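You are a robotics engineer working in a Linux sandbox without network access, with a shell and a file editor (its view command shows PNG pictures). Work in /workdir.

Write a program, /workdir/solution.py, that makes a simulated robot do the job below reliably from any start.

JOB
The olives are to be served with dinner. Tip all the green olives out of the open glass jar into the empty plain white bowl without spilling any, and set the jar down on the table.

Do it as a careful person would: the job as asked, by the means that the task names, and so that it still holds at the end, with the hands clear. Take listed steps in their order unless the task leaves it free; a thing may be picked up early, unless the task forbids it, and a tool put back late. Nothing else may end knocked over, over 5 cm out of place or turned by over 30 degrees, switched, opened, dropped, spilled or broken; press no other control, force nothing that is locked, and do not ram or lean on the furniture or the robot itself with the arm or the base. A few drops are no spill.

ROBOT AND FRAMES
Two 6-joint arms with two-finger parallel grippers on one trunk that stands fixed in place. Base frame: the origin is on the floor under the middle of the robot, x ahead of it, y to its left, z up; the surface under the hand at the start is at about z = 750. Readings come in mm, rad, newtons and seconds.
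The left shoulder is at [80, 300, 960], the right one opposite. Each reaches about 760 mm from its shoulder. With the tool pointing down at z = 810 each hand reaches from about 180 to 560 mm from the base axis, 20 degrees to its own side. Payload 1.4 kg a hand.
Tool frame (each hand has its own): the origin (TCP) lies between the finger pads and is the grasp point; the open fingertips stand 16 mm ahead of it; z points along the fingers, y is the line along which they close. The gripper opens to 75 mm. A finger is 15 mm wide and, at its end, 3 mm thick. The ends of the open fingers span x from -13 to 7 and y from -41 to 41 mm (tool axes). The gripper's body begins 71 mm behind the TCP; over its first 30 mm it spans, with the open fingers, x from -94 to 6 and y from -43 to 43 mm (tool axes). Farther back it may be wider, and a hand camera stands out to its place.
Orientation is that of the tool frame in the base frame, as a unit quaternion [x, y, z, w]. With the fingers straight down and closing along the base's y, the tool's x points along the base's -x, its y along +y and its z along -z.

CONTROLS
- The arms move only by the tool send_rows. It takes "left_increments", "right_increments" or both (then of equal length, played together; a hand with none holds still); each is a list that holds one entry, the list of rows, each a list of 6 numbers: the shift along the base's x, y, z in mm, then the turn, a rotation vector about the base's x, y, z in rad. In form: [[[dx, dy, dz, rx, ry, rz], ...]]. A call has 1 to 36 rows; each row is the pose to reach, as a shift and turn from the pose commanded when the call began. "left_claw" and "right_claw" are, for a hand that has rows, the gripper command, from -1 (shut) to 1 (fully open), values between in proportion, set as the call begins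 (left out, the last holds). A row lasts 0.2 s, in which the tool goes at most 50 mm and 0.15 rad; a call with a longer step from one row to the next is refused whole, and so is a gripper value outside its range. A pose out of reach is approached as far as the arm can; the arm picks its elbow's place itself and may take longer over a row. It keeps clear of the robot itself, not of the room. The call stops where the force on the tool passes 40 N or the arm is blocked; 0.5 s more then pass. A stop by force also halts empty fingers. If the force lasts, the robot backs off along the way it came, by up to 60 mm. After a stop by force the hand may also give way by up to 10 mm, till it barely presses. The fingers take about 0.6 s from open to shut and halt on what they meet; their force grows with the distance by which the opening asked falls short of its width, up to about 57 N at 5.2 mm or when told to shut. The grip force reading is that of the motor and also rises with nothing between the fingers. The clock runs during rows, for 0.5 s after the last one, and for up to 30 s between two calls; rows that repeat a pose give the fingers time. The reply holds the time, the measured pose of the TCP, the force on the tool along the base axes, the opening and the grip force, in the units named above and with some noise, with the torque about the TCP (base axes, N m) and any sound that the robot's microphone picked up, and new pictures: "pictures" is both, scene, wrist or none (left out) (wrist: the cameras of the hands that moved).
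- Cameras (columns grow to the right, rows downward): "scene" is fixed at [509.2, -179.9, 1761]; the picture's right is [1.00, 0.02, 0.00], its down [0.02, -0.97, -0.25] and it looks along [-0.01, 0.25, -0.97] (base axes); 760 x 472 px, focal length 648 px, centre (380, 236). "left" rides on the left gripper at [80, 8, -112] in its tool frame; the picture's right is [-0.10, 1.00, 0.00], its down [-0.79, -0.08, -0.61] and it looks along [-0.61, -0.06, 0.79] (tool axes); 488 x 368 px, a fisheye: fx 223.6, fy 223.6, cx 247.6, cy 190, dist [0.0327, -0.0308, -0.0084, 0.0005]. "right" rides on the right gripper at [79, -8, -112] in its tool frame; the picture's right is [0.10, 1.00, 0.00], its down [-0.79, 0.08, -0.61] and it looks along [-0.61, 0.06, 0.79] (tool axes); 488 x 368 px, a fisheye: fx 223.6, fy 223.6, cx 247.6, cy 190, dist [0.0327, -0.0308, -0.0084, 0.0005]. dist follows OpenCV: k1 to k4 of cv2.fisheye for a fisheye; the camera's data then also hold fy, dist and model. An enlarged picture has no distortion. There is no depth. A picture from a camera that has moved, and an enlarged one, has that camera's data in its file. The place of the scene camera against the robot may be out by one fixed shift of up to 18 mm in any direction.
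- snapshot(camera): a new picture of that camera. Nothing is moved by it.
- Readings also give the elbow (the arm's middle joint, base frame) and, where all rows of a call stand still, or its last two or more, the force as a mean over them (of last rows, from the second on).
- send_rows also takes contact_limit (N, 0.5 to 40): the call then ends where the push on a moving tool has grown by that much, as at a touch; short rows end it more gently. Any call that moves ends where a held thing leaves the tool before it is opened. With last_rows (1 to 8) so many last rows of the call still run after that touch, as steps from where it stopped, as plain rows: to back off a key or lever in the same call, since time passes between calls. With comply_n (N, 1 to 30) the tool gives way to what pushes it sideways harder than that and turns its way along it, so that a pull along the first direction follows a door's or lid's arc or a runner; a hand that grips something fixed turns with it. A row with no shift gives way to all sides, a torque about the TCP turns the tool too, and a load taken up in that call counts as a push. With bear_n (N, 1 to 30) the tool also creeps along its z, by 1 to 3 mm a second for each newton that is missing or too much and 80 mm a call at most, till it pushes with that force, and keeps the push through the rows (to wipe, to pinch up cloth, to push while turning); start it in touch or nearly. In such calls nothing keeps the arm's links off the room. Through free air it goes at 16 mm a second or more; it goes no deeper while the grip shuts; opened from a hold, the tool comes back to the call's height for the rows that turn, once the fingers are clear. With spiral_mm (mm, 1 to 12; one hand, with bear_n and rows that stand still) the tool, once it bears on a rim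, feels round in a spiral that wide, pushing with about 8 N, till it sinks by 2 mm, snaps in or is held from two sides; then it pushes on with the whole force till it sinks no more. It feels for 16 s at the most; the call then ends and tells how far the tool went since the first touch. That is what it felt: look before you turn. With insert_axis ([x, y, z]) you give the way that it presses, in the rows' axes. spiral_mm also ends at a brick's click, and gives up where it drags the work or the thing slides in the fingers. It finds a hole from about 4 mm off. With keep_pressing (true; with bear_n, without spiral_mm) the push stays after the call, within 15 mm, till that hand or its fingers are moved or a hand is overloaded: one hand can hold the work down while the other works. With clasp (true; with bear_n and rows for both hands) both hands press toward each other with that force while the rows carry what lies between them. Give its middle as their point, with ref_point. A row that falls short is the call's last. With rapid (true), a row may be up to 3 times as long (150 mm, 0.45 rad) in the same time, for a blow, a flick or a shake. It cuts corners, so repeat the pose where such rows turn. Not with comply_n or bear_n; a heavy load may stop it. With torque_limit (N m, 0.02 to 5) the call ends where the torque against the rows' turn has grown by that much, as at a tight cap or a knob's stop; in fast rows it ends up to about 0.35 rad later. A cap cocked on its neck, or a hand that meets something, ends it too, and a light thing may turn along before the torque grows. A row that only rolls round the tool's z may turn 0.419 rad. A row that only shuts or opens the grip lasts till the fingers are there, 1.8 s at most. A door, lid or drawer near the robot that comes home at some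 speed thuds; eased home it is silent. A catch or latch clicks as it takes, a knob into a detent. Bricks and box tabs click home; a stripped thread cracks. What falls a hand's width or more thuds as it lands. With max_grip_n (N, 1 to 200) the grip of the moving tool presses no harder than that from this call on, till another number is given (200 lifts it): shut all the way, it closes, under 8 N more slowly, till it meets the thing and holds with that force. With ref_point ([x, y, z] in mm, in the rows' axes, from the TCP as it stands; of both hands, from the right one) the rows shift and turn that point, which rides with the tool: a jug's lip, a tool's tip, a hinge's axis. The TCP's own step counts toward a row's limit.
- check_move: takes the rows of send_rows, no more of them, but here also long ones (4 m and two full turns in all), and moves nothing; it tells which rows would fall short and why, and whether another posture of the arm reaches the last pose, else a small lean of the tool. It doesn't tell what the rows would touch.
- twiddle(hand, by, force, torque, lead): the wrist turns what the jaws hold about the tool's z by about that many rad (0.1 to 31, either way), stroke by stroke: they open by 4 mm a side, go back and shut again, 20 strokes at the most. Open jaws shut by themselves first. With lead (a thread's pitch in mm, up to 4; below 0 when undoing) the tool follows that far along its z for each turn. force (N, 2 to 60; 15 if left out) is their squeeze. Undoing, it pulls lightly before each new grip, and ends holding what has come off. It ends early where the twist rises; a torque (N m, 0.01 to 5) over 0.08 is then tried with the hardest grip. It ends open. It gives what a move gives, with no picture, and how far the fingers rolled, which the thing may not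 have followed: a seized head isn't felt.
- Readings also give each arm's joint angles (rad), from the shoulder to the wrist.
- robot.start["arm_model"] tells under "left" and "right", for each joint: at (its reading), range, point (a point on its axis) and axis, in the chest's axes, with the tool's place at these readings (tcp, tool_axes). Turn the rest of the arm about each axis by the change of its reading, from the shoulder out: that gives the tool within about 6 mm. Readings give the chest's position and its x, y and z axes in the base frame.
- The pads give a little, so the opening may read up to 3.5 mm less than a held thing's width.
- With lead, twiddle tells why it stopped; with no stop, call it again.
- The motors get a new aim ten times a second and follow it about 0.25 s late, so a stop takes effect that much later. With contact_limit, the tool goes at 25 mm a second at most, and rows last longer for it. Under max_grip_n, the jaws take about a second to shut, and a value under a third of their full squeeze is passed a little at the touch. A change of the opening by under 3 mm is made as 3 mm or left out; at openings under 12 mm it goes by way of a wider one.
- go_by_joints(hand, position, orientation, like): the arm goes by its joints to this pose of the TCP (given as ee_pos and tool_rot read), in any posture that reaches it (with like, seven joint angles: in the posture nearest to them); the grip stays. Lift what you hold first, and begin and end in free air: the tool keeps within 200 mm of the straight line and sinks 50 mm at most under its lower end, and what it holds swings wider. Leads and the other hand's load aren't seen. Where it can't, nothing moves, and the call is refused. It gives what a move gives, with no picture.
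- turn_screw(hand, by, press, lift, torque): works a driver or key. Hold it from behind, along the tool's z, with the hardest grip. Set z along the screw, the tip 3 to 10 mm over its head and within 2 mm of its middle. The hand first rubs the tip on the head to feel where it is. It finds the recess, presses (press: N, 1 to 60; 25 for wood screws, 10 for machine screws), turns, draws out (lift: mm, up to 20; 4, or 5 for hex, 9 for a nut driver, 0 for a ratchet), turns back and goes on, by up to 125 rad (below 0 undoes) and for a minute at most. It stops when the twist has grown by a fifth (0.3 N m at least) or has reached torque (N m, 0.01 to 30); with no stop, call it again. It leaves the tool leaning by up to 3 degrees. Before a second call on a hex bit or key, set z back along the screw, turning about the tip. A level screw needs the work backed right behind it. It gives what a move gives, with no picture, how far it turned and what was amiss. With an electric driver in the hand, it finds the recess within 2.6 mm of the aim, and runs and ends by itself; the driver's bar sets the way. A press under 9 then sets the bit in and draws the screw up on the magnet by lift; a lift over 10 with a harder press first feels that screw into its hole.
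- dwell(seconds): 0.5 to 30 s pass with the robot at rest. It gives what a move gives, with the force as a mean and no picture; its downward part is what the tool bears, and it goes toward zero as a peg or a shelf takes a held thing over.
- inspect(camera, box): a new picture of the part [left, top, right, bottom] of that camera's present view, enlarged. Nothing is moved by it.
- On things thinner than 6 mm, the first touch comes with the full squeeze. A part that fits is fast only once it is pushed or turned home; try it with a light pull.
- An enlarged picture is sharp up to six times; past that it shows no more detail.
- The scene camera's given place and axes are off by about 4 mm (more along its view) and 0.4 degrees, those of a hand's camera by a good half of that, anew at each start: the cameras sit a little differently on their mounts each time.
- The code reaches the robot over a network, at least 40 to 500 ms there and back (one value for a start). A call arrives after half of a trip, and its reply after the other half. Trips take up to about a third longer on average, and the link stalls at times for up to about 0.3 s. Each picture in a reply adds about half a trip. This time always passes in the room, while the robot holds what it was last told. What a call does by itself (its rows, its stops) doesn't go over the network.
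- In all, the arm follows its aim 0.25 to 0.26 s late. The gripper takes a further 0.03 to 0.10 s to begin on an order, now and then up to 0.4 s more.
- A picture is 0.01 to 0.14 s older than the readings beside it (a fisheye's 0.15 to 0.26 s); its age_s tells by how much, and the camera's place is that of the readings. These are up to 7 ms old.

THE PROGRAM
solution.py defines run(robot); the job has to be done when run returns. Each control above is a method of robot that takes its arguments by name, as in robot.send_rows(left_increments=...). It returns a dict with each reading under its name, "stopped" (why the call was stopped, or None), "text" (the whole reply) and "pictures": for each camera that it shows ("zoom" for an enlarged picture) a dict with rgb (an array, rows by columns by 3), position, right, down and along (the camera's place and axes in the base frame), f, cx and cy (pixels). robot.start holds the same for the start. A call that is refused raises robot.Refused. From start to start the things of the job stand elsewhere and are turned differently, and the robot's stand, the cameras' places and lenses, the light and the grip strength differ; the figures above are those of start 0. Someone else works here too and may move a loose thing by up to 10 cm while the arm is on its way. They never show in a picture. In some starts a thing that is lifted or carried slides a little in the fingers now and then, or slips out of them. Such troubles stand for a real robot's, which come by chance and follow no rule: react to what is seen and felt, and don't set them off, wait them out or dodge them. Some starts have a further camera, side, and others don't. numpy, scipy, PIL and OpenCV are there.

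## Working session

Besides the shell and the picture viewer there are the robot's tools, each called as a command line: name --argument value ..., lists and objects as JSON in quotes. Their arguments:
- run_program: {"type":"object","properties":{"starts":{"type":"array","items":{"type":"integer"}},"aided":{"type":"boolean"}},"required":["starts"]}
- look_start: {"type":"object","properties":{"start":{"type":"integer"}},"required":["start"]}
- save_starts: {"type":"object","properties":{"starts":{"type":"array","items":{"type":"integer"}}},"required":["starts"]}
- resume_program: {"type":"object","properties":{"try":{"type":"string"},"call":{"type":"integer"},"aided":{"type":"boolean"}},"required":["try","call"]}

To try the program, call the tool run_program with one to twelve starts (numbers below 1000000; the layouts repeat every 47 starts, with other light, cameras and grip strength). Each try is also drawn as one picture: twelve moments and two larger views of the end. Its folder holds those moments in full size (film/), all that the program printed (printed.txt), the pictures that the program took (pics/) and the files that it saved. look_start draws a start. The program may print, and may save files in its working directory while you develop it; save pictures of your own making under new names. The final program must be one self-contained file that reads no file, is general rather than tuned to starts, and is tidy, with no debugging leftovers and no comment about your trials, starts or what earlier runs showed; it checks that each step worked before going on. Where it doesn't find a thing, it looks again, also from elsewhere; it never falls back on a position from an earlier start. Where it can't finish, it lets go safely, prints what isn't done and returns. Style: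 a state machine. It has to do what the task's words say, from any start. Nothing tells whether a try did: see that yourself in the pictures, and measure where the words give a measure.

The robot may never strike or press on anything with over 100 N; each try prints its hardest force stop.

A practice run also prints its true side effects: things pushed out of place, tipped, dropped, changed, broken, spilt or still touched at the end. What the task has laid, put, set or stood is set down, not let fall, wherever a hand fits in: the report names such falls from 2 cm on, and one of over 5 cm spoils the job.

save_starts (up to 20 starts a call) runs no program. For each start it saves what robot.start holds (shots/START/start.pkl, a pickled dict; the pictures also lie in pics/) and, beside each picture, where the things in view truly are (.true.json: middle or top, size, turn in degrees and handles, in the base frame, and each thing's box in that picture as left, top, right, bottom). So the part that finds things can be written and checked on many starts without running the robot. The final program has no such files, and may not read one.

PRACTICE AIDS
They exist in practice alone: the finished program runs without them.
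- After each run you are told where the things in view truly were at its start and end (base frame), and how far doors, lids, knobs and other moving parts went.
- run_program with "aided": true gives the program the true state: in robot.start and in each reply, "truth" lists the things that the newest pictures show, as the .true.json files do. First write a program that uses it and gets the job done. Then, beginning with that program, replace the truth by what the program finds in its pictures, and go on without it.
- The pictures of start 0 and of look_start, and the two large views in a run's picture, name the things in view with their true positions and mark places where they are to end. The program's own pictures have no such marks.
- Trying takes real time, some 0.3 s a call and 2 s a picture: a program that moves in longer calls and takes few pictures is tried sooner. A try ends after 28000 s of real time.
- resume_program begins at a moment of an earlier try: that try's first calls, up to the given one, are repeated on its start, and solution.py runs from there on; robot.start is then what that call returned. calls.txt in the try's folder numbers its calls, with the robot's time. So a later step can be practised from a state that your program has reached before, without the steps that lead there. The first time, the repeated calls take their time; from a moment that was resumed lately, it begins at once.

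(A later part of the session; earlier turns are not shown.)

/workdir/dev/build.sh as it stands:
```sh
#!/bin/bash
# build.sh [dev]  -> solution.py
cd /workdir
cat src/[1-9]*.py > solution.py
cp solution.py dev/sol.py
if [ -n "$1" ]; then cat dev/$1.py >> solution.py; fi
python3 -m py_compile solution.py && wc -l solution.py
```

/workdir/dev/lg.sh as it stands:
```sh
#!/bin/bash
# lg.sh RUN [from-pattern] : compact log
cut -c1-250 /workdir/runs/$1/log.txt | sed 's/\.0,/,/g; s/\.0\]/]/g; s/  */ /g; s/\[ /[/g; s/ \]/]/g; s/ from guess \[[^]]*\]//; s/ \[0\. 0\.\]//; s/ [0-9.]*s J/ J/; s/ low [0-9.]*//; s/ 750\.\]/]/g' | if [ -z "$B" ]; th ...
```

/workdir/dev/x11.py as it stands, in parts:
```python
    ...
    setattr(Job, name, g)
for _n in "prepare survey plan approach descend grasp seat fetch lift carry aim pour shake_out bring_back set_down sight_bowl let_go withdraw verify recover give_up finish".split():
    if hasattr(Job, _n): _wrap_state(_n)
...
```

run_program --starts '[121,44,171,149,218,280,241,261,253,271,272,276]' --aided true

```text
start 121: the program crashed; ended at 33 s after 18 calls; force stops 0; side effects: pickle jar is still touched; picture: runs/053_start121/film.png
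truly, at the start (base frame, mm): jar of green olives middle [685.0, 198.0, 816.0], turned -130.0 degrees; cereal bowl middle [591.0, 0.0, 784.0], turned 97.0 degrees; lid middle [550.0, 250.0, 757.0], turned -90.0 degrees; dinner fork middle [705.0, -383.0, 772.0], turned 19.0 degrees; piece of stuffing middle [763.0, -320.0, 769.0], turned -51.0 degrees; piece of stuffing middle [784.0, -327.0, 768.0], turned -90.0 degrees
truly, at the end (base frame, mm): jar of green olives middle [686.0, 199.0, 817.0], turned -129.0 degrees; cereal bowl middle [591.0, 0.0, 784.0], turned 97.0 degrees; lid middle [550.0, 250.0, 757.0], turned -90.0 degrees; tongs middle [932.0, 173.0, 765.0], turned -90.0 degrees; tongs arm middle [984.0, 97.0, 767.0], turned to -0.0 degrees (shut 0.0, open 44.0); pint glass middle [907.0, -52.0, 829.0], turned -90.0 degrees; burger sauce bottle middle [900.0, 480.0, 848.0], turned -30.0 degrees; burger sauce bottle flip lid middle [900.0, 480.0, 950.0], turned to -0.0 degrees (shut 0.0, open 150.0); chip middle [1061.0, -29.0, 779.0], turned -93.0 degrees; chip middle [1049.0, -47.0, 777.0], turned -93.0 degrees; chip middle [1095.0, 31.0, 765.0], turned 0.0 degrees; chip middle [1102.0, 48.0, 765.0], turned 0.0 degrees; chip middle [1088.0, 12.0, 765.0], turned 0.0 degrees
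truly, parts that move: burger sauce bottle flip lid turns from 0 (shut) to 150 (open) degrees: -0 at the start, -0 to -0 on the way, -0 at the end; tongs arm turns from 0 (shut) to 44 (open) degrees: -0 at the start, -0 to -0 on the way, -0 at the end
Traceback (most recent call last):
  File "solution.py", line 1305, in run
    _JOB = Job(_Spy(robot)); _JOB.run()
                             ~~~~~~~~^^
  File "solution.py", line 854, in run
    state = state()
  File "solution.py", line 1262, in g
    return f(self)
  File "solution.py", line 1076, in fetch
    self.carry(free_spot(self.pourer.arm, *self.layout())[0])
    ~~~~~~~~~~^^^^^^^^^^^^^^^^^^^^^^^^^^^^^^^^^^^^^^^^^^^^^^^
TypeError: _wrap_state.<locals>.g() takes 1 positional argument but 2 were given

start 44: the program crashed; ended at 48 s after 26 calls; force stops 0; side effects: pickle jar is still touched; picture: runs/053_start44/film.png
truly, at the start (base frame, mm): jar of green olives middle [713.0, 55.0, 816.0], turned 2.0 degrees; cereal bowl middle [545.0, -151.0, 784.0], turned -114.0 degrees; lid middle [600.0, 200.0, 757.0], turned -90.0 degrees; dinner fork middle [755.0, -433.0, 772.0], turned 19.0 degrees; piece of stuffing middle [813.0, -370.0, 769.0], turned -51.0 degrees
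truly, at the end (base frame, mm): jar of green olives middle [713.0, 55.0, 817.0], turned 1.0 degrees; cereal bowl middle [545.0, -151.0, 784.0], turned -114.0 degrees; lid middle [600.0, 200.0, 757.0], turned -90.0 degrees; tongs middle [982.0, 123.0, 765.0], turned -90.0 degrees; pint glass middle [957.0, -102.0, 829.0], turned -90.0 degrees; tongs arm middle [1034.0, 47.0, 767.0], turned to -0.0 degrees (shut 0.0, open 44.0); burger sauce bottle middle [950.0, 430.0, 848.0], turned -30.0 degrees; chip middle [1129.0, -88.0, 782.0], turned -89.0 degrees; stuffed squash middle [903.0, -339.0, 783.0]; chip middle [1145.0, -19.0, 765.0], turned 0.0 degrees; burger sauce bottle flip lid middle [950.0, 430.0, 950.0], turned to -0.0 degrees (shut 0.0, open 150.0); piece of stuffing middle [813.0, -370.0, 769.0], turned -51.0 degrees; chip middle [1152.0, -2.0, 765.0], turned 0.0 degrees
truly, parts that move: tongs arm turns from 0 (shut) to 44 (open) degrees: -0 at the start, -0 to -0 on the way, -0 at the end; burger sauce bottle flip lid turns from 0 (shut) to 150 (open) degrees: -0 at the start, -0 to -0 on the way, -0 at the end
Traceback (most recent call last):
  File "solution.py", line 1305, in run
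    _JOB = Job(_Spy(robot)); _JOB.run()
                             ~~~~~~~~^^
  File "solution.py", line 854, in run
    state = state()
  File "solution.py", line 1262, in g
    return f(self)
  File "solution.py", line 1076, in fetch
    self.carry(free_spot(self.pourer.arm, *self.layout())[0])
    ~~~~~~~~~~^^^^^^^^^^^^^^^^^^^^^^^^^^^^^^^^^^^^^^^^^^^^^^^
TypeError: _wrap_state.<locals>.g() takes 1 positional argument but 2 were given

start 171: the program crashed; ended at 80 s after 38 calls; force stops 0; side effects: pickle jar is still touched; picture: runs/053_start171/film.png
truly, at the start (base frame, mm): jar of green olives middle [477.0, 59.0, 816.0], turned -42.0 degrees; cereal bowl middle [601.0, -188.0, 784.0], turned 17.0 degrees; lid middle [550.0, 250.0, 757.0], turned -90.0 degrees; dinner fork middle [705.0, -383.0, 772.0], turned 19.0 degrees; piece of stuffing middle [763.0, -320.0, 769.0], turned -51.0 degrees; piece of stuffing middle [784.0, -327.0, 768.0], turned -90.0 degrees
truly, at the end (base frame, mm): jar of green olives middle [494.0, 56.0, 817.0], turned -43.0 degrees; cereal bowl middle [601.0, -188.0, 784.0], turned 17.0 degrees; lid middle [550.0, 250.0, 757.0], turned -90.0 degrees; pint glass middle [907.0, -52.0, 829.0], turned -90.0 degrees
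Traceback (most recent call last):
  File "solution.py", line 1305, in run
    _JOB = Job(_Spy(robot)); _JOB.run()
                             ~~~~~~~~^^
  File "solution.py", line 854, in run
    state = state()
  File "solution.py", line 1262, in g
    return f(self)
  File "solution.py", line 1083, in lift
    self.carry(spot_by_bowl(hand.arm, *self.layout()))
    ~~~~~~~~~~^^^^^^^^^^^^^^^^^^^^^^^^^^^^^^^^^^^^^^^^
TypeError: _wrap_state.<locals>.g() takes 1 positional argument but 2 were given

start 149: the program crashed; ended at 49 s after 26 calls; force stops 0; side effects: pickle jar is still touched; picture: runs/053_start149/film.png
truly, at the start (base frame, mm): jar of green olives middle [592.0, 191.0, 816.0], turned 29.0 degrees; cereal bowl middle [517.0, -49.0, 784.0], turned 122.0 degrees; lid middle [550.0, 300.0, 757.0], turned -90.0 degrees; dinner fork middle [705.0, -333.0, 772.0], turned 19.0 degrees; piece of stuffing middle [763.0, -270.0, 769.0], turned -51.0 degrees; piece of stuffing middle [784.0, -277.0, 768.0], turned -90.0 degrees
truly, at the end (base frame, mm): jar of green olives middle [594.0, 191.0, 817.0], turned 24.0 degrees; cereal bowl middle [517.0, -49.0, 784.0], turned 122.0 degrees; lid middle [550.0, 300.0, 757.0], turned -90.0 degrees; tongs middle [932.0, 223.0, 765.0], turned -90.0 degrees; pint glass middle [907.0, -2.0, 829.0], turned -90.0 degrees; tongs arm middle [984.0, 147.0, 767.0], turned to -0.0 degrees (shut 0.0, open 44.0)
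truly, parts that move: burger sauce bottle flip lid turns from 0 (shut) to 150 (open) degrees: -0 at the start, -0 to -0 on the way, -0 at the end; tongs arm turns from 0 (shut) to 44 (open) degrees: -0 at the start, -0 to -0 on the way, -0 at the end
Traceback (most recent call last):
  File "solution.py", line 1305, in run
    _JOB = Job(_Spy(robot)); _JOB.run()
                             ~~~~~~~~^^
  File "solution.py", line 854, in run
    state = state()
  File "solution.py", line 1262, in g
    return f(self)
  File "solution.py", line 1083, in lift
    self.carry(spot_by_bowl(hand.arm, *self.layout()))
    ~~~~~~~~~~^^^^^^^^^^^^^^^^^^^^^^^^^^^^^^^^^^^^^^^^
TypeError: _wrap_state.<locals>.g() takes 1 positional argument but 2 were given

start 218: the program crashed; ended at 51 s after 26 calls; force stops 0; side effects: pickle jar is still touched; picture: runs/053_start218/film.png
truly, at the start (base frame, mm): jar of green olives middle [477.0, 59.0, 816.0], turned -42.0 degrees; cereal bowl middle [601.0, -188.0, 784.0], turned 17.0 degrees; lid middle [550.0, 250.0, 757.0], turned -90.0 degrees; dinner fork middle [705.0, -383.0, 772.0], turned 19.0 degrees; piece of stuffing middle [763.0, -320.0, 769.0], turned -51.0 degrees; piece of stuffing middle [784.0, -327.0, 768.0], turned -90.0 degrees
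truly, at the end (base frame, mm): jar of green olives middle [477.0, 58.0, 817.0], turned -41.0 degrees; cereal bowl middle [601.0, -188.0, 784.0], turned 17.0 degrees; lid middle [550.0, 250.0, 757.0], turned -90.0 degrees
Traceback (most recent call last):
  File "solution.py", line 1305, in run
    _JOB = Job(_Spy(robot)); _JOB.run()
                             ~~~~~~~~^^
  File "solution.py", line 854, in run
    state = state()
  File "solution.py", line 1262, in g
    return f(self)
  File "solution.py", line 1083, in lift
    self.carry(spot_by_bowl(hand.arm, *self.layout()))
    ~~~~~~~~~~^^^^^^^^^^^^^^^^^^^^^^^^^^^^^^^^^^^^^^^^
TypeError: _wrap_state.<locals>.g() takes 1 positional argument but 2 were given

start 280: the program crashed; ended at 31 s after 20 calls; force stops 0; side effects: pickle jar is still touched; picture: runs/053_start280/film.png
truly, at the start (base frame, mm): jar of green olives middle [564.0, 126.0, 816.0], turned -6.0 degrees; cereal bowl middle [769.0, -18.0, 784.0], turned -108.0 degrees; lid middle [600.0, 300.0, 757.0], turned -90.0 degrees; dinner fork middle [755.0, -333.0, 772.0], turned 19.0 degrees; piece of stuffing middle [813.0, -270.0, 769.0], turned -51.0 degrees
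truly, at the end (base frame, mm): jar of green olives middle [566.0, 127.0, 817.0], turned -6.0 degrees; cereal bowl middle [769.0, -18.0, 784.0], turned -108.0 degrees; lid middle [600.0, 300.0, 757.0], turned -90.0 degrees; pint glass middle [957.0, -2.0, 829.0], turned -90.0 degrees; tongs middle [982.0, 223.0, 765.0], turned -90.0 degrees
Traceback (most recent call last):
  File "solution.py", line 1305, in run
    _JOB = Job(_Spy(robot)); _JOB.run()
                             ~~~~~~~~^^
  File "solution.py", line 854, in run
    state = state()
  File "solution.py", line 1262, in g
    return f(self)
  File "solution.py", line 1076, in fetch
    self.carry(free_spot(self.pourer.arm, *self.layout())[0])
    ~~~~~~~~~~^^^^^^^^^^^^^^^^^^^^^^^^^^^^^^^^^^^^^^^^^^^^^^^
TypeError: _wrap_state.<locals>.g() takes 1 positional argument but 2 were given

start 241: the program crashed; ended at 38 s after 23 calls; force stops 0; side effects: pickle jar is still touched; picture: runs/053_start241/film.png
truly, at the start (base frame, mm): jar of green olives middle [598.0, 49.0, 816.0], turned 60.0 degrees; cereal bowl middle [634.0, -247.0, 784.0], turned 90.0 degrees; lid middle [600.0, 200.0, 757.0], turned -90.0 degrees; dinner fork middle [755.0, -433.0, 772.0], turned 19.0 degrees; piece of stuffing middle [813.0, -370.0, 769.0], turned -51.0 degrees
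truly, at the end (base frame, mm): jar of green olives middle [598.0, 48.0, 817.0], turned 60.0 degrees; cereal bowl middle [634.0, -247.0, 784.0], turned 90.0 degrees; lid middle [600.0, 200.0, 757.0], turned -90.0 degrees; pint glass middle [957.0, -102.0, 829.0], turned -90.0 degrees; tongs middle [982.0, 123.0, 765.0], turned -90.0 degrees; tongs arm middle [1034.0, 47.0, 767.0], turned to -0.0 degrees (shut 0.0, open 44.0)
truly, parts that move: tongs arm turns from 0 (shut) to 44 (open) degrees: -0 at the start, -0 to -0 on the way, -0 at the end
Traceback (most recent call last):
  File "solution.py", line 1305, in run
    _JOB = Job(_Spy(robot)); _JOB.run()
                             ~~~~~~~~^^
  File "solution.py", line 854, in run
    state = state()
  File "solution.py", line 1262, in g
    return f(self)
  File "solution.py", line 1076, in fetch
    self.carry(free_spot(self.pourer.arm, *self.layout())[0])
    ~~~~~~~~~~^^^^^^^^^^^^^^^^^^^^^^^^^^^^^^^^^^^^^^^^^^^^^^^
TypeError: _wrap_state.<locals>.g() takes 1 positional argument but 2 were given

start 261: the program crashed; ended at 39 s after 22 calls; force stops 0; side effects: pickle jar is still touched; picture: runs/053_start261/film.png
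truly, at the start (base frame, mm): jar of green olives middle [595.0, 22.0, 816.0], turned 12.0 degrees; cereal bowl middle [567.0, -279.0, 784.0], turned 178.0 degrees; lid middle [550.0, 200.0, 757.0], turned -90.0 degrees; dinner fork middle [705.0, -433.0, 772.0], turned 19.0 degrees; piece of stuffing middle [763.0, -370.0, 769.0], turned -51.0 degrees; piece of stuffing middle [784.0, -377.0, 768.0], turned -90.0 degrees
truly, at the end (base frame, mm): jar of green olives middle [595.0, 23.0, 817.0], turned 7.0 degrees; cereal bowl middle [567.0, -279.0, 784.0], turned 178.0 degrees; lid middle [550.0, 200.0, 757.0], turned -90.0 degrees; pint glass middle [907.0, -102.0, 829.0], turned -90.0 degrees; tongs middle [932.0, 123.0, 765.0], turned -90.0 degrees; tongs arm middle [984.0, 47.0, 767.0], turned to -0.0 degrees (shut 0.0, open 44.0); piece of stuffing middle [763.0, -370.0, 769.0], turned -51.0 degrees; dinner fork middle [705.0, -433.0, 772.0], turned 19.0 degrees; stuffed squash middle [853.0, -339.0, 783.0]; piece of stuffing middle [784.0, -377.0, 768.0], turned -90.0 degrees
truly, parts that move: tongs arm turns from 0 (shut) to 44 (open) degrees: -0 at the start, -0 to -0 on the way, -0 at the end
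Traceback (most recent call last):
  File "solution.py", line 1305, in run
    _JOB = Job(_Spy(robot)); _JOB.run()
                             ~~~~~~~~^^
  File "solution.py", line 854, in run
    state = state()
  File "solution.py", line 1262, in g
    return f(self)
  File "solution.py", line 1076, in fetch
    self.carry(free_spot(self.pourer.arm, *self.layout())[0])
    ~~~~~~~~~~^^^^^^^^^^^^^^^^^^^^^^^^^^^^^^^^^^^^^^^^^^^^^^^
TypeError: _wrap_state.<locals>.g() takes 1 positional argument but 2 were given

start 253: the program crashed; ended at 50 s after 27 calls; force stops 0; side effects: pickle jar is still touched; picture: runs/053_start253/film.png
truly, at the start (base frame, mm): jar of green olives middle [596.0, 125.0, 816.0], turned 74.0 degrees; cereal bowl middle [419.0, -86.0, 784.0], turned -166.0 degrees; lid middle [500.0, 250.0, 757.0], turned -90.0 degrees; dinner fork middle [655.0, -383.0, 772.0], turned 19.0 degrees; piece of stuffing middle [713.0, -320.0, 769.0], turned -51.0 degrees; piece of stuffing middle [734.0, -327.0, 768.0], turned -90.0 degrees; place mat middle [781.0, -326.0, 752.0], turned -90.0 degrees; dinner plate middle [790.0, -334.0, 765.0], turned -90.0 degrees; stuffed squash middle [803.0, -289.0, 783.0]
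truly, at the end (base frame, mm): jar of green olives middle [593.0, 125.0, 817.0], turned 74.0 degrees; cereal bowl middle [419.0, -86.0, 784.0], turned -166.0 degrees; lid middle [500.0, 250.0, 757.0], turned -90.0 degrees; tongs middle [882.0, 173.0, 765.0], turned -90.0 degrees; pint glass middle [857.0, -52.0, 829.0], turned -90.0 degrees; tongs arm middle [934.0, 97.0, 767.0], turned to -0.0 degrees (shut 0.0, open 44.0); dinner fork middle [655.0, -383.0, 772.0], turned 19.0 degrees; burger sauce bottle middle [850.0, 480.0, 848.0], turned -30.0 degrees; burger sauce bottle flip lid middle [850.0, 480.0, 950.0], turned to -0.0 degrees (shut 0.0, open 150.0)
truly, parts that move: burger sauce bottle flip lid turns from 0 (shut) to 150 (open) degrees: -0 at the start, -0 to -0 on the way, -0 at the end; tongs arm turns from 0 (shut) to 44 (open) degrees: -0 at the start, -0 to -0 on the way, -0 at the end
Traceback (most recent call last):
  File "solution.py", line 1305, in run
    _JOB = Job(_Spy(robot)); _JOB.run()
                             ~~~~~~~~^^
  File "solution.py", line 854, in run
    state = state()
  File "solution.py", line 1262, in g
    return f(self)
  File "solution.py", line 1083, in lift
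    self.carry(spot_by_bowl(hand.arm, *self.layout()))
    ~~~~~~~~~~^^^^^^^^^^^^^^^^^^^^^^^^^^^^^^^^^^^^^^^^
TypeError: _wrap_state.<locals>.g() takes 1 positional argument but 2 were given

start 271: the program crashed; ended at 61 s after 29 calls; force stops 0; side effects: pickle jar is still touched; picture: runs/053_start271/film.png
truly, at the start (base frame, mm): jar of green olives middle [422.0, 146.0, 816.0], turned 167.0 degrees; cereal bowl middle [406.0, -77.0, 784.0], turned -107.0 degrees; lid middle [500.0, 250.0, 757.0], turned -90.0 degrees; dinner fork middle [655.0, -383.0, 772.0], turned 19.0 degrees; piece of stuffing middle [713.0, -320.0, 769.0], turned -51.0 degrees; piece of stuffing middle [734.0, -327.0, 768.0], turned -90.0 degrees; place mat middle [781.0, -326.0, 752.0], turned -90.0 degrees; dinner plate middle [790.0, -334.0, 765.0], turned -90.0 degrees; stuffed squash middle [803.0, -289.0, 783.0]
truly, at the end (base frame, mm): jar of green olives middle [421.0, 145.0, 817.0], turned 170.0 degrees; cereal bowl middle [406.0, -77.0, 784.0], turned -107.0 degrees; lid middle [500.0, 250.0, 757.0], turned -90.0 degrees; dinner fork middle [655.0, -383.0, 772.0], turned 19.0 degrees
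Traceback (most recent call last):
  File "solution.py", line 1305, in run
    _JOB = Job(_Spy(robot)); _JOB.run()
                             ~~~~~~~~^^
  File "solution.py", line 854, in run
    state = state()
  File "solution.py", line 1262, in g
    return f(self)
  File "solution.py", line 1083, in lift
    self.carry(spot_by_bowl(hand.arm, *self.layout()))
    ~~~~~~~~~~^^^^^^^^^^^^^^^^^^^^^^^^^^^^^^^^^^^^^^^^
TypeError: _wrap_state.<locals>.g() takes 1 positional argument but 2 were given

start 272: the program crashed; ended at 34 s after 20 calls; force stops 0; side effects: pickle jar is still touched; picture: runs/053_start272/film.png
truly, at the start (base frame, mm): jar of green olives middle [591.0, 96.0, 816.0], turned 91.0 degrees; cereal bowl middle [529.0, -229.0, 784.0], turned -154.0 degrees; lid middle [550.0, 200.0, 757.0], turned -90.0 degrees; dinner fork middle [705.0, -433.0, 772.0], turned 19.0 degrees; piece of stuffing middle [763.0, -370.0, 769.0], turned -51.0 degrees; piece of stuffing middle [784.0, -377.0, 768.0], turned -90.0 degrees
truly, at the end (base frame, mm): jar of green olives middle [591.0, 96.0, 817.0], turned 93.0 degrees; cereal bowl middle [529.0, -229.0, 784.0], turned -154.0 degrees; lid middle [550.0, 200.0, 757.0], turned -90.0 degrees; tongs middle [932.0, 123.0, 765.0], turned -90.0 degrees; pint glass middle [907.0, -102.0, 829.0], turned -90.0 degrees; tongs arm middle [984.0, 47.0, 767.0], turned to -0.0 degrees (shut 0.0, open 44.0); dinner fork middle [705.0, -433.0, 772.0], turned 19.0 degrees
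truly, parts that move: tongs arm turns from 0 (shut) to 44 (open) degrees: -0 at the start, -0 to -0 on the way, -0 at the end; burger sauce bottle flip lid turns from 0 (shut) to 150 (open) degrees: -0 at the start, -0 to -0 on the way, -0 at the end
Traceback (most recent call last):
  File "solution.py", line 1305, in run
    _JOB = Job(_Spy(robot)); _JOB.run()
                             ~~~~~~~~^^
  File "solution.py", line 854, in run
    state = state()
  File "solution.py", line 1262, in g
    return f(self)
  File "solution.py", line 1076, in fetch
    self.carry(free_spot(self.pourer.arm, *self.layout())[0])
    ~~~~~~~~~~^^^^^^^^^^^^^^^^^^^^^^^^^^^^^^^^^^^^^^^^^^^^^^^
TypeError: _wrap_state.<locals>.g() takes 1 positional argument but 2 were given

start 276: the program crashed; ended at 49 s after 32 calls; force stops 0; side effects: pickle jar is still touched; picture: runs/053_start276/film.png
truly, at the start (base frame, mm): jar of green olives middle [741.0, 183.0, 816.0], turned -77.0 degrees; cereal bowl middle [641.0, -187.0, 784.0], turned 31.0 degrees; lid middle [600.0, 250.0, 757.0], turned -90.0 degrees; dinner fork middle [755.0, -383.0, 772.0], turned 19.0 degrees; piece of stuffing middle [813.0, -320.0, 769.0], turned -51.0 degrees
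truly, at the end (base frame, mm): jar of green olives middle [741.0, 183.0, 816.0], turned -76.0 degrees; cereal bowl middle [641.0, -187.0, 784.0], turned 31.0 degrees; lid middle [600.0, 250.0, 757.0], turned -90.0 degrees; tongs middle [982.0, 173.0, 765.0], turned -90.0 degrees; tongs arm middle [1034.0, 97.0, 767.0], turned to -0.0 degrees (shut 0.0, open 44.0); pint glass middle [957.0, -52.0, 829.0], turned -90.0 degrees; burger sauce bottle middle [950.0, 480.0, 848.0], turned -30.0 degrees; burger sauce bottle flip lid middle [950.0, 480.0, 950.0], turned to -0.0 degrees (shut 0.0, open 150.0); chip middle [1111.0, -29.0, 779.0], turned -93.0 degrees; chip middle [1099.0, -47.0, 777.0], turned -93.0 degrees; chip middle [1145.0, 31.0, 765.0], turned 0.0 degrees; chip middle [1138.0, 12.0, 765.0], turned 0.0 degrees; chip middle [1152.0, 48.0, 765.0], turned 0.0 degrees
truly, parts that move: burger sauce bottle flip lid turns from 0 (shut) to 150 (open) degrees: -0 at the start, -0 to -0 on the way, -0 at the end; tongs arm turns from 0 (shut) to 44 (open) degrees: -0 at the start, -0 to -0 on the way, -0 at the end
Traceback (most recent call last):
  File "solution.py", line 1305, in run
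    _JOB = Job(_Spy(robot)); _JOB.run()
                             ~~~~~~~~^^
  File "solution.py", line 854, in run
    state = state()
  File "solution.py", line 1262, in g
    return f(self)
  File "solution.py", line 1076, in fetch
    self.carry(free_spot(self.pourer.arm, *self.layout())[0])
    ~~~~~~~~~~^^^^^^^^^^^^^^^^^^^^^^^^^^^^^^^^^^^^^^^^^^^^^^^
TypeError: _wrap_state.<locals>.g() takes 1 positional argument but 2 were given
```

```bash
cd /workdir; sed -i 's/ lift carry aim pour/ lift grip_higher pour/' dev/x11.py; dev/build.sh x11; dev/lg.sh 053_start171 '== grasp' | grep -v find_ | cut -c1-150 | awk '!(/fit_mouth/ && ++n%2)' | head -30
```

```text
1313 solution.py
== grasp #22 right jar [482. 58.] bowl [596. -190.] lid [550. 254.] 
 #23 fit_mouth q 0.69 [471.4 66.7 888.5] [-1.2 0.6] off [1.6 -0.3 -1.] lean [0.2 -0.7 0.8] J[477, 59, 816] tilt 0
 #24 move t 48.9 n 5 [463.7 70.2 887.3] err [-1.1 0.4 -1.1] wr [84.8 -77.7 -96.] sag 0.014 W 0.0 gap 75.0 J[477, 59, 816] tilt 0
 #25 fit_mouth q 0.69 [470.5 68.4 888.5] [-0.8 0.8] off [0.6 -1.5 -0.8] lean [0.1 -1.5 0.3] J[477, 59, 816] tilt 0
 #26 fingers -1 64.0 51.6 [463.7 70.6 888.5] J[476, 58, 817] tilt 0
== seat #26 right jar [482. 58.] bowl [596. -190.] lid [550. 254.] 
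 #27 move t 56.9 n 15 [459.8 76.9 892.4] err [-3.9 6.3 3.9] wr [83.7 -78. -96.2] sag 0.023 W 0.0 gap 63.1 J[481, 63, 821] tilt 11
 #28 fingers 1 75.0 0.0 [461.6 77.1 892.6] J[494, 57, 816] tilt 0
 #29 fit_mouth q 0.72 [486.8 64.3 890.3] [-0. -0.1] off [1.5 -0.1 20.9] lean [-0.2 -3. -0.8] J[494, 57, 816] tilt 0
== grasp #29 right jar [482. 58.] bowl [596. -190.] lid [550. 254.] 
 #30 fit_mouth q 0.75 [486.5 64.4 890.6] [0.1 -0.2] off [1.8 -0.1 20.6] lean [-0.2 -3.2 -0.8] J[494, 57, 816] tilt 0
 #31 move t 66.1 n 7 [480.1 67.6 891.1] err [0.1 -0.5 0.6] wr [84.4 -74.9 -95.8] sag 0.012 W 0.0 gap 75.0 J[494, 57, 816] tilt 0
 #32 fit_mouth q 0.73 [488.6 63.2 889.1] [-1.5 0.4] off [-1.5 -0.4 2.5] lean [0.1 1.6 0.3] J[494, 57, 816] tilt 0
 #33 move t 70.5 n 5 [482. 66.7 883.2] err [-0.2 0.5 -6.] wr [83.4 -74.3 -96.2] sag 0.013 W 0.0 gap 75.0 J[494, 57, 816] tilt 0
 #34 fit_mouth q 0.71 [489. 63.3 889.] [-1.5 0.8] off [5.6 -0.6 -1.2] lean [-0.1 2.4 -0.5] J[494, 57, 816] tilt 0
 #35 move t 74.8 n 5 [482.2 66.9 889.4] err [-0.4 -0.1 0.8] wr [85. -76.3 -95.] sag 0.016 W 0.0 gap 75.0 J[494, 57, 816] tilt 0
 #36 fit_mouth q 0.71 [488.4 63.3 888.9] [-1.5 0.5] off [-0.9 0. -0.] lean [0. 0.2 0.1] J[494, 57, 816] tilt 0
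 #37 fingers -1 63.4 52.2 [482. 66.8 889.4] J[494, 56, 817] tilt 0
== lift #37 right jar [482. 58.] bowl [596. -190.] lid [550. 254.] 
```

run_program --starts '[121,280,241]' --aided true

```text
start 121: the program ran to its end; ended at 172 s after 73 calls; force stops 0; side effects: none; picture: runs/054_start121/film.png
truly, at the start (base frame, mm): jar of green olives middle [685.0, 198.0, 816.0], turned -130.0 degrees; cereal bowl middle [591.0, 0.0, 784.0], turned 97.0 degrees; lid middle [550.0, 250.0, 757.0], turned -90.0 degrees; dinner fork middle [705.0, -383.0, 772.0], turned 19.0 degrees; piece of stuffing middle [763.0, -320.0, 769.0], turned -51.0 degrees; piece of stuffing middle [784.0, -327.0, 768.0], turned -90.0 degrees
truly, at the end (base frame, mm): jar of green olives middle [566.0, 129.0, 816.0], turned -134.0 degrees; cereal bowl middle [591.0, 0.0, 784.0], turned 97.0 degrees; lid middle [550.0, 250.0, 757.0], turned -90.0 degrees
truly, parts that move: burger sauce bottle flip lid turns from 0 (shut) to 150 (open) degrees: -0 at the start, -0 to -0 on the way, -0 at the end; tongs arm turns from 0 (shut) to 44 (open) degrees: -0 at the start, -0 to -0 on the way, -0 at the end
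Done: the olives are in the bowl and the jar stands on the table.

start 280: the program ran to its end; ended at 170 s after 80 calls; force stops 0; side effects: none; picture: runs/054_start280/film.png
truly, at the start (base frame, mm): jar of green olives middle [564.0, 126.0, 816.0], turned -6.0 degrees; cereal bowl middle [769.0, -18.0, 784.0], turned -108.0 degrees; lid middle [600.0, 300.0, 757.0], turned -90.0 degrees; dinner fork middle [755.0, -333.0, 772.0], turned 19.0 degrees; piece of stuffing middle [813.0, -270.0, 769.0], turned -51.0 degrees
truly, at the end (base frame, mm): jar of green olives middle [510.0, -72.0, 816.0], turned -25.0 degrees; cereal bowl middle [769.0, -18.0, 784.0], turned -108.0 degrees; lid middle [600.0, 300.0, 757.0], turned -90.0 degrees
truly, parts that move: tongs arm turns from 0 (shut) to 44 (open) degrees: -0 at the start, -0 to -0 on the way, -0 at the end
Done: the olives are in the bowl and the jar stands on the table.

start 241: the program ran to its end; ended at 180 s after 83 calls; force stops 0; side effects: none; picture: runs/054_start241/film.png
truly, at the start (base frame, mm): jar of green olives middle [598.0, 49.0, 816.0], turned 60.0 degrees; cereal bowl middle [634.0, -247.0, 784.0], turned 90.0 degrees; lid middle [600.0, 200.0, 757.0], turned -90.0 degrees; dinner fork middle [755.0, -433.0, 772.0], turned 19.0 degrees; piece of stuffing middle [813.0, -370.0, 769.0], turned -51.0 degrees
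truly, at the end (base frame, mm): jar of green olives middle [526.0, -117.0, 816.0], turned 29.0 degrees; cereal bowl middle [634.0, -247.0, 784.0], turned 90.0 degrees
truly, parts that move: tongs arm turns from 0 (shut) to 44 (open) degrees: -0 at the start, -0 to -0 on the way, -0 at the end
Done: the olives are in the bowl and the jar stands on the table.
```

```bash
cd /workdir && dev/build.sh && wc -l solution.py && cat src/70_job.py
```

```text
1228 solution.py
1228 solution.py
# ---------------------------------------------------------------- the job

class Job:
    """A state machine: each state is a method that returns the next one."""
    MOST_VISITS = 14

    def __init__(self, robot):
        self.robot = robot
        self.hands = [Hand(robot, "left"), Hand(robot, "right")]
        self.hand = self.pourer = self.hands[0]
        self.jar = self.bowl = self.lid = self.spot = None  # places on the table
        self.grip = self.seen = None                        # the grip in use and the jar as that hand saw it
        self.taken = self.held = None                       # the jar in the tool's axes, when gripped and now
        self.rim = self.style = None                        # the bowl as the pouring hand sees it
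        self.mouth_taken = None                             # how the gripped jar's mouth looked before the lift
        self.marks = {}                                     # where each fixed camera last saw the bowl
        self.aloft, self.regrips = False, 0
        self.begun = self.poured = self.served = self.standing = False

    def run(self):
        state, visits = self.prepare, Counter()
        while state:
            visits[state] += 1
            if visits[state] > self.MOST_VISITS:
                print(f"Giving up: too many attempts to {state.__name__}.")
                state = self.give_up
            try:
                state = state()
            except (Halted, self.robot.Refused) as trouble:
                print(f"Trouble in '{state.__name__}': {trouble}")
                state = self.recover

    # ---- looking

    def layout(self):
        return self.jar, self.bowl, self.lid

    def fixed_views(self):
        for camera in ("scene", "side"):
            if camera in self.robot.start["pictures"]:
                yield View(self.robot.snapshot(camera=camera)["pictures"][camera])

    def all_views(self):
        yield from self.fixed_views()
        for hand in self.hands:
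            for inward in (0.4, 0.8):
                hand.move(np.array([-hand.outward * inward, 350, TABLE + 300, 75 * DEGREE, 0, 0]))
                yield hand.look()
            hand.park()

    def glance(self):
        """Notes where the lid is now, and tells whether a fixed camera sees the bowl elsewhere than it did last."""
        moved = False
        for camera, view in enumerate(reversed(list(self.fixed_views()))):
            colours = view.colours()
            bowl, lid = find_bowl(view, colours, places_near(self.bowl, 140)), find_lid(view, colours)
            if bowl.quality > 0.5:
                moved |= apart(bowl.place, self.marks.get(camera, bowl.place)) > 12
                self.marks[camera] = bowl.place
            if lid.quality > 0.5:
                self.lid = lid.place
        return moved

    def locate(self, guess, reach):
        """The jar's mouth as the working hand sees it, or None."""
        if self.grip is not POURING_GRIP:
            seen = fit_jar(self.hand.look(guess.place - 45 * UP, 70 + reach), guess.place, reach)
            return seen if seen.quality > 0.17 else None
        view, mouth = self.hand.look(guess.place, 45 + 1.5 * reach), guess.place
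        if reach > 26:
            mouth = at_height(find_jar(view, view.colours(), places_near(mouth, reach + 10)).place, mouth[2])
        rough = fit_mouth(view, mouth, [guess.axis], min(reach, 26), min(2 * reach, 24))
        seen = fit_mouth(view, rough.place, [guess.axis, *unit(guess.axis + 0.1 * spokes(6, guess.axis))], 5, 12)
        return seen if seen.quality > 0.42 else None

    def follow(self, reach):
        self.seen = self.locate(self.seen, reach)
        if not self.seen:
            raise Halted("the jar is no longer in front of the fingers")

    def check_hold(self):
        """Notes how the jar lies in the fingers now; tells how far it has slid and pivoted since it was gripped."""
        hand, jar = self.hand, self.hand.in_base(self.mouth_taken)
        view, hinge = hand.look(jar.place, 57), hand.pose()[1][:, 1]
        seen = fit_slide(view, jar)
        if seen.quality < 0.8 * jar.quality:
            axes = [turn(pivot * hinge) @ jar.axis for pivot in np.arange(-12, 70, 6) * DEGREE]
            pivoted = fit_mouth(view, jar.place, axes, 10, 4)
            seen = better(seen, pivoted._replace(quality=pivoted.quality - 0.05), jar._replace(quality=0.24))
        slide = (jar.place - seen.place) @ jar.axis
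        pivot = np.arctan2(np.cross(jar.axis, seen.axis) @ hinge, jar.axis @ seen.axis)
        self.held = Sighting(seen.quality, self.taken.place - slide * self.taken.axis,
                             turn_about(1, pivot) @ self.taken.axis)
        hand.load_point = self.held.place - JAR_CENTRE * self.held.axis
        return slide, pivot

    # ---- states

    def prepare(self):
        for hand in self.hands:
            fingers = fit_fingers(hand.look(hand.pose()[0], 70), *hand.pose())
            if fingers.quality > 0.25:
                hand.camera_error = fingers.place
            hand.park()
        return self.survey

    def survey(self):
        jar = Sighting(0.0, None)
        bowl = Sighting(0.55 * self.begun, self.bowl)
        lid = Sighting(0.46 * (self.lid is not None), self.lid)
        places = TABLE_PLACES[apart(TABLE_PLACES, self.bowl) > 100] if self.begun else TABLE_PLACES
        for view in self.all_views():
            colours = view.colours()
            jar = confirmed(jar, find_jar(view, colours, places))
            bowl, lid = better(bowl, find_bowl(view, colours)), better(lid, find_lid(view, colours))
            if min(jar.quality, bowl.quality, lid.quality) > 0.45:
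                break
        self.park(*self.hands)
        if jar.quality < 0.27 or bowl.quality < 0.4:
            print("The jar or the bowl is not in sight; looking again.")
            return self.survey
        self.jar, self.bowl, self.lid = jar.place, bowl.place, lid.place if lid.quality > 0.35 else None
        self.glance()
        return self.plan

    def plan(self):
        def trouble(hand):
            style = choose_style(hand.arm, self.bowl)
            return style.penalty + (0 if ready(hand) else 3 + 0.01 * free_spot(hand.arm, *self.layout())[1])

        def ready(hand):
            return (can_grip(hand.arm, POURING_GRIP, self.jar, 5)
                    and room_for_hand(hand.arm, POURING_GRIP, self.jar, self.bowl) > 15)

        self.pourer = min(self.hands, key=trouble)
        if trouble(self.pourer) > OUT_OF_REACH + 15:
            print("The bowl is out of reach.")
            return self.give_up
        if ready(self.pourer):
            self.hand, self.grip = self.pourer, POURING_GRIP
            return self.approach if self.poured else self.sight_bowl
        for hand in sorted(self.hands, key=lambda hand: apart(self.jar, hand.arm.base)):
            for grip in FETCHING_GRIPS:
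                if can_grip(hand.arm, grip, self.jar, -20 if grip is FETCHING_GRIPS[-1] else 8) \
                        and room_for_hand(hand.arm, grip, self.jar, self.bowl) > 0:
                    self.hand, self.grip = hand, grip
                    return self.approach
        print("The jar is out of reach.")
        return self.give_up

    def sight_bowl(self):
        """The arm's readings are off by its posture, so the empty hand sights the bowl from the pouring posture."""
        hand, arm = self.hand, self.hand.arm
        self.park(self.other_hand())
        self.style = choose_style(arm, self.bowl)
        rim = self.bowl + BOWL_HEIGHT * UP
        wrist = DEGREE * np.array([self.style.nods[0], self.style.swing, self.style.nods[0] - 104])
        hand.fingers(-1)
        for ahead, height in ((75, 160), (50, 185)):
            lookout = arm.within(arm.placing([-20, 0, ahead], rim + height * UP, wrist))
            hand.move(hand.aloft(hand.posture()), hand.aloft(lookout), lookout)
            seen = fit_bowl(hand.look(rim, 105), rim)
            if seen.quality > 0.47:
                break
        place, heading = hand.pose()[0], turn_about(2, hand.posture()[HEADING])
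        hand.fingers(1)
        if seen.quality <= 0.47:
            print("The bowl is not where it was; looking again.")
            return self.withdraw
        rim = place + turn_between(seen.axis, UP) @ (seen.place - place) - heading @ UNREAD_SAG
        self.rim = Sighting(seen.quality, rim, seen.axis @ heading)
        return self.approach

    def approach(self):
        hand, arm, grip = self.hand, self.hand.arm, self.grip
        self.park(self.other_hand())
        guess = Sighting(0.0, self.jar + (JAR_HEIGHT + 6) * UP)
        ahead = unit(UP - grip.jar.axis[2] * grip.jar.axis)
        hover = arm.within(arm.placing(grip.jar.place + 80 * ahead - 55 * grip.jar.axis, guess.place, grip.wrist))
        hand.move(hand.aloft(hand.posture()), hand.aloft(hover), hover)
        self.seen = self.locate(guess, 40)
        if self.seen and self.poured:
            self.standing = True
            return self.verify
        if not self.seen or self.glance():
            print(f"The {'bowl' if self.seen else 'jar'} is not where it was; looking again.")
            return self.withdraw
        foot = at_height(self.seen.place, TABLE)
        if can_grip(arm, grip, foot, -3) and room_for_hand(arm, grip, foot, self.bowl) > 0:
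            return self.descend
        self.jar = foot
        return self.plan

    def descend(self):
        hand, grip = self.hand, self.grip
        for above, tolerance, reach in ((32, 4, 14), (9, 3, 8)):
            hand.settle(raised(holding(hand.arm, grip, grip.jar, self.seen), above), tolerance)
            self.follow(reach)
        hand.settle(holding(hand.arm, grip, grip.jar, self.seen), 3)
        self.regrips = 0
        return self.grasp

    def grasp(self):
        hand, grip = self.hand, self.grip
        for tries_left in range(6, -1, -1):
            self.follow(8)
            miss = hand.in_tool(self.seen).place - grip.jar.place
            if np.all(np.abs(miss) < grip.tolerance) or not tries_left:
                break
            if np.abs(miss).max() > 5:
                hand.settle(holding(hand.arm, grip, grip.jar, self.seen), 3)
            else:
                hand.nudge(hand.pose()[1] @ miss)
        if np.any(np.abs(miss) > 2 * grip.tolerance):
            raise Halted("the fingers do not get round the neck")
        hand.fingers(-1)
        if not hand.holds():
            raise Halted("the fingers have not closed on the neck")
        self.taken = self.held = hand.in_tool(self.seen)._replace(place=grip.jar.place + miss * [1, 0, 1])
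        hand.load_point = self.held.place - JAR_CENTRE * self.held.axis
        self.spot = at_height(self.seen.place, TABLE)
        if grip is not POURING_GRIP:
            return self.grip_higher if hand.gap() > NECK_GAP + 0.6 * self.regrips else self.fetch
        return self.seat if hand.gap() > SEATED_GAP + 0.2 * self.regrips else self.lift

    def grip_higher(self):
        """The fingers lie on the jar's shoulder, off which they would slip."""
        self.hand.fingers(1)
        jar = self.grip.jar
        self.grip = self.grip._replace(jar=jar._replace(place=jar.place - 2.5 * jar.axis))
        self.regrips += 1
        return self.grasp

    def seat(self):
        """The neck is not quite round and pivots if held across its wider parts. Rocking the hand turns it home."""
        hand = self.hand
        here, pads = hand.posture(), self.held._replace(place=self.held.place - 6 * self.held.axis)
        rock = [hand.arm.placing(pads.place, hand.in_base(pads).place, here[NOD:] + [0, angle, 0])
                for angle in DEGREE * np.array([12, 24, 24, 12, 0])]
        for _ in range(6):
            hand.move(*rock, spin=0.08)
            if hand.gap() < SEATED_GAP - 0.1:
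                break
        hand.fingers(1)
        self.regrips += 1
        self.follow(24)
        return self.grasp

    def fetch(self):
        self.carry(free_spot(self.pourer.arm, *self.layout())[0])
        return self.set_down

    def lift(self):
        hand = self.hand
        jar = hand.in_base(self.held)
        self.mouth_taken = hand.in_tool(fit_mouth(hand.look(jar.place, 57), jar.place, [jar.axis], 6, 4))
        self.carry(spot_by_bowl(hand.arm, *self.layout()))
        if self.glance():
            print("The bowl has been moved; sighting it anew.")
            return self.set_down
        slide, pivot = self.check_hold()
        if slide > 2.5 or abs(pivot) > 12 * DEGREE:
            print("The jar has slid in the fingers; taking it anew.")
            return self.set_down
        return self.pour

    def pour(self):
        """The neck is short and the hold weakest while the jar is level, so that part is gone through briskly."""
        hand = self.hand
        self.begun = self.aloft = True
        tipping = [self.tilted(tilt) for tilt in np.linspace(POUR_START, EMPTY_TILT, 4)]
        hand.move(*sweep_between(hand.arm, self.held, self.rim.place[2], hand.posture(), tipping[0]), *tipping,
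                  speed=80, spin=[spin for *_, spin in SWEEP] + [0.16, 0.037, 0.037, 0.037],
                  shed=np.r_[np.zeros(len(SWEEP) + 1), 0.2, 0.65, 1] * np.clip(hand.load - EMPTY_WEIGHT, 0, 2))
        return self.shake_out

    def shake_out(self):
        hand = self.hand
        hand.move(self.tilted(POUR_END), spin=0.04)
        upturned = wrist_pose(hand.posture()[NOD:])[1]
        shaking = [self.tilted(EMPTY_TILT), self.tilted(POUR_END)] * 3
        hand.move(*shaking, self.tilted(EMPTY_TILT), self.tilted(RESTING_TILT, HEADROOM), spin=0.1)
        self.check_hold()
        self.poured = angle_between(upturned @ self.held.axis, self.rim.axis) > EMPTY_TILT
        if not self.poured:
            print("The jar did not tip far enough; taking it anew.")
        return self.bring_back

    def bring_back(self):
        hand = self.hand
        self.glance()
        if self.lid is not None and apart(self.lid, self.spot) < LID_RADIUS + JAR_RADIUS + 5:
            self.spot, _ = free_spot(hand.arm, *self.layout())
        tilted, upright = self.tilted(POUR_START, HEADROOM), raised(self.standing_at(self.spot), 60)
        sweep = sweep_between(hand.arm, self.held, self.rim.place[2] + HEADROOM / 2, upright, tilted)[::-1]
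        hand.move(tilted, *sweep, upright, raised(upright, -38), speed=[80] * (len(sweep) + 2) + [8],
                  spin=[0.36] * (len(sweep) + 1) + [0.15, 0.15])
        self.aloft = False
        return self.set_down

    def set_down(self):
        hand = self.hand
        if self.grip is POURING_GRIP:
            self.check_hold()
        hand.move(raised(self.standing_at(self.spot), 12), raised(self.standing_at(self.spot), -6), speed=5, spin=0.04)
        for _ in range(4):
            before = hand.posture()
            hand.move(before, load=0.0)
            if before[HEIGHT] - hand.posture()[HEIGHT] < 1.5:
                break
        return self.let_go

    def let_go(self):
        hand = self.hand
        jar = self.seen._replace(place=at_height(hand.in_base(self.held).place, self.seen.place[2]))
        hand.fingers(1)
        hand.move(hand.arm.within(raised(hand.posture(), 45)), speed=8)
        self.standing = self.poured and self.locate(jar, 26) is not None
        return self.verify if self.standing else self.withdraw

    def withdraw(self):
        self.park(*self.hands)
        return self.survey

    def verify(self):
        self.park(*self.hands)
        self.served = any(find_heap(view, view.colours(), places_near(self.bowl, 40)).quality > 0.3
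                          for view in self.all_views())
        return self.finish

    def recover(self):
        hand = self.hand
        if hand.load:
            if not self.aloft:
                self.spot = at_height(hand.in_base(self.held).place, TABLE)
            return self.bring_back if self.aloft else self.set_down
        if hand.gap() > 1:
            hand.fingers(1)
        hand.move(hand.aloft(hand.posture()), speed=12)
        hand.fingers(1)
        self.park(*self.hands)
        self.aloft = False
        return self.survey

    def give_up(self):
        for step in (self.bring_back, self.set_down, self.set_down):
            try:
                if self.hand.load and (self.aloft or step != self.bring_back):
                    step()
            except (Halted, self.robot.Refused) as trouble:
                print(f"Trouble while putting the jar back: {trouble}")
        return self.finish

    def finish(self):
        for hand in self.hands:
            try:
                if hand.gap() < 73:
                    hand.fingers(1)
                hand.load = 0.0
                hand.park()
            except (Halted, self.robot.Refused) as trouble:
                print(f"The {hand.side} hand is not parked: {trouble}")
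        if not (self.poured and self.served):
            print("Not done: the olives are not all known to be in the bowl.")
        elif not self.standing:
            print("Not done: the jar is not seen standing on the table.")
        else:
            print("Done: the olives are in the bowl and the jar stands on the table.")

    # ---- hands and postures

    def other_hand(self):
        return self.hands[self.hand is self.hands[0]]

    @staticmethod
    def park(*hands):
        for hand in hands:
            hand.park()

    def standing_at(self, spot):
        jar = self.seen._replace(place=at_height(spot, self.seen.place[2]))
        return holding(self.hand.arm, self.grip, self.held, jar)

    def carry(self, spot):
        """Takes the upright jar low over the table to the spot."""
        if self.glance():
            raise Halted("the bowl has been moved")
        hand = self.hand
        places, height = way_along_table(self.jar, spot, self.bowl, self.lid)
        # The hand and the fixed cameras disagree a little about where things are.
        places = places + np.clip(self.spot - self.jar, -35, 35)
        postures = [hand.posture(), *map(self.standing_at, places)]
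        hand.move(*(hand.arm.within(raised(posture, height)) for posture in postures),
                  speed=[12] + [20] * len(places), load=JAR_WEIGHT)
        self.jar, self.spot = spot, places[-1]

    def tilted(self, tilt, higher=0.0):
        return self.hand.arm.within(raised(pouring(self.hand.arm, self.held, self.rim, self.style, tilt), higher))


def run(robot):
    Job(robot).run()
```

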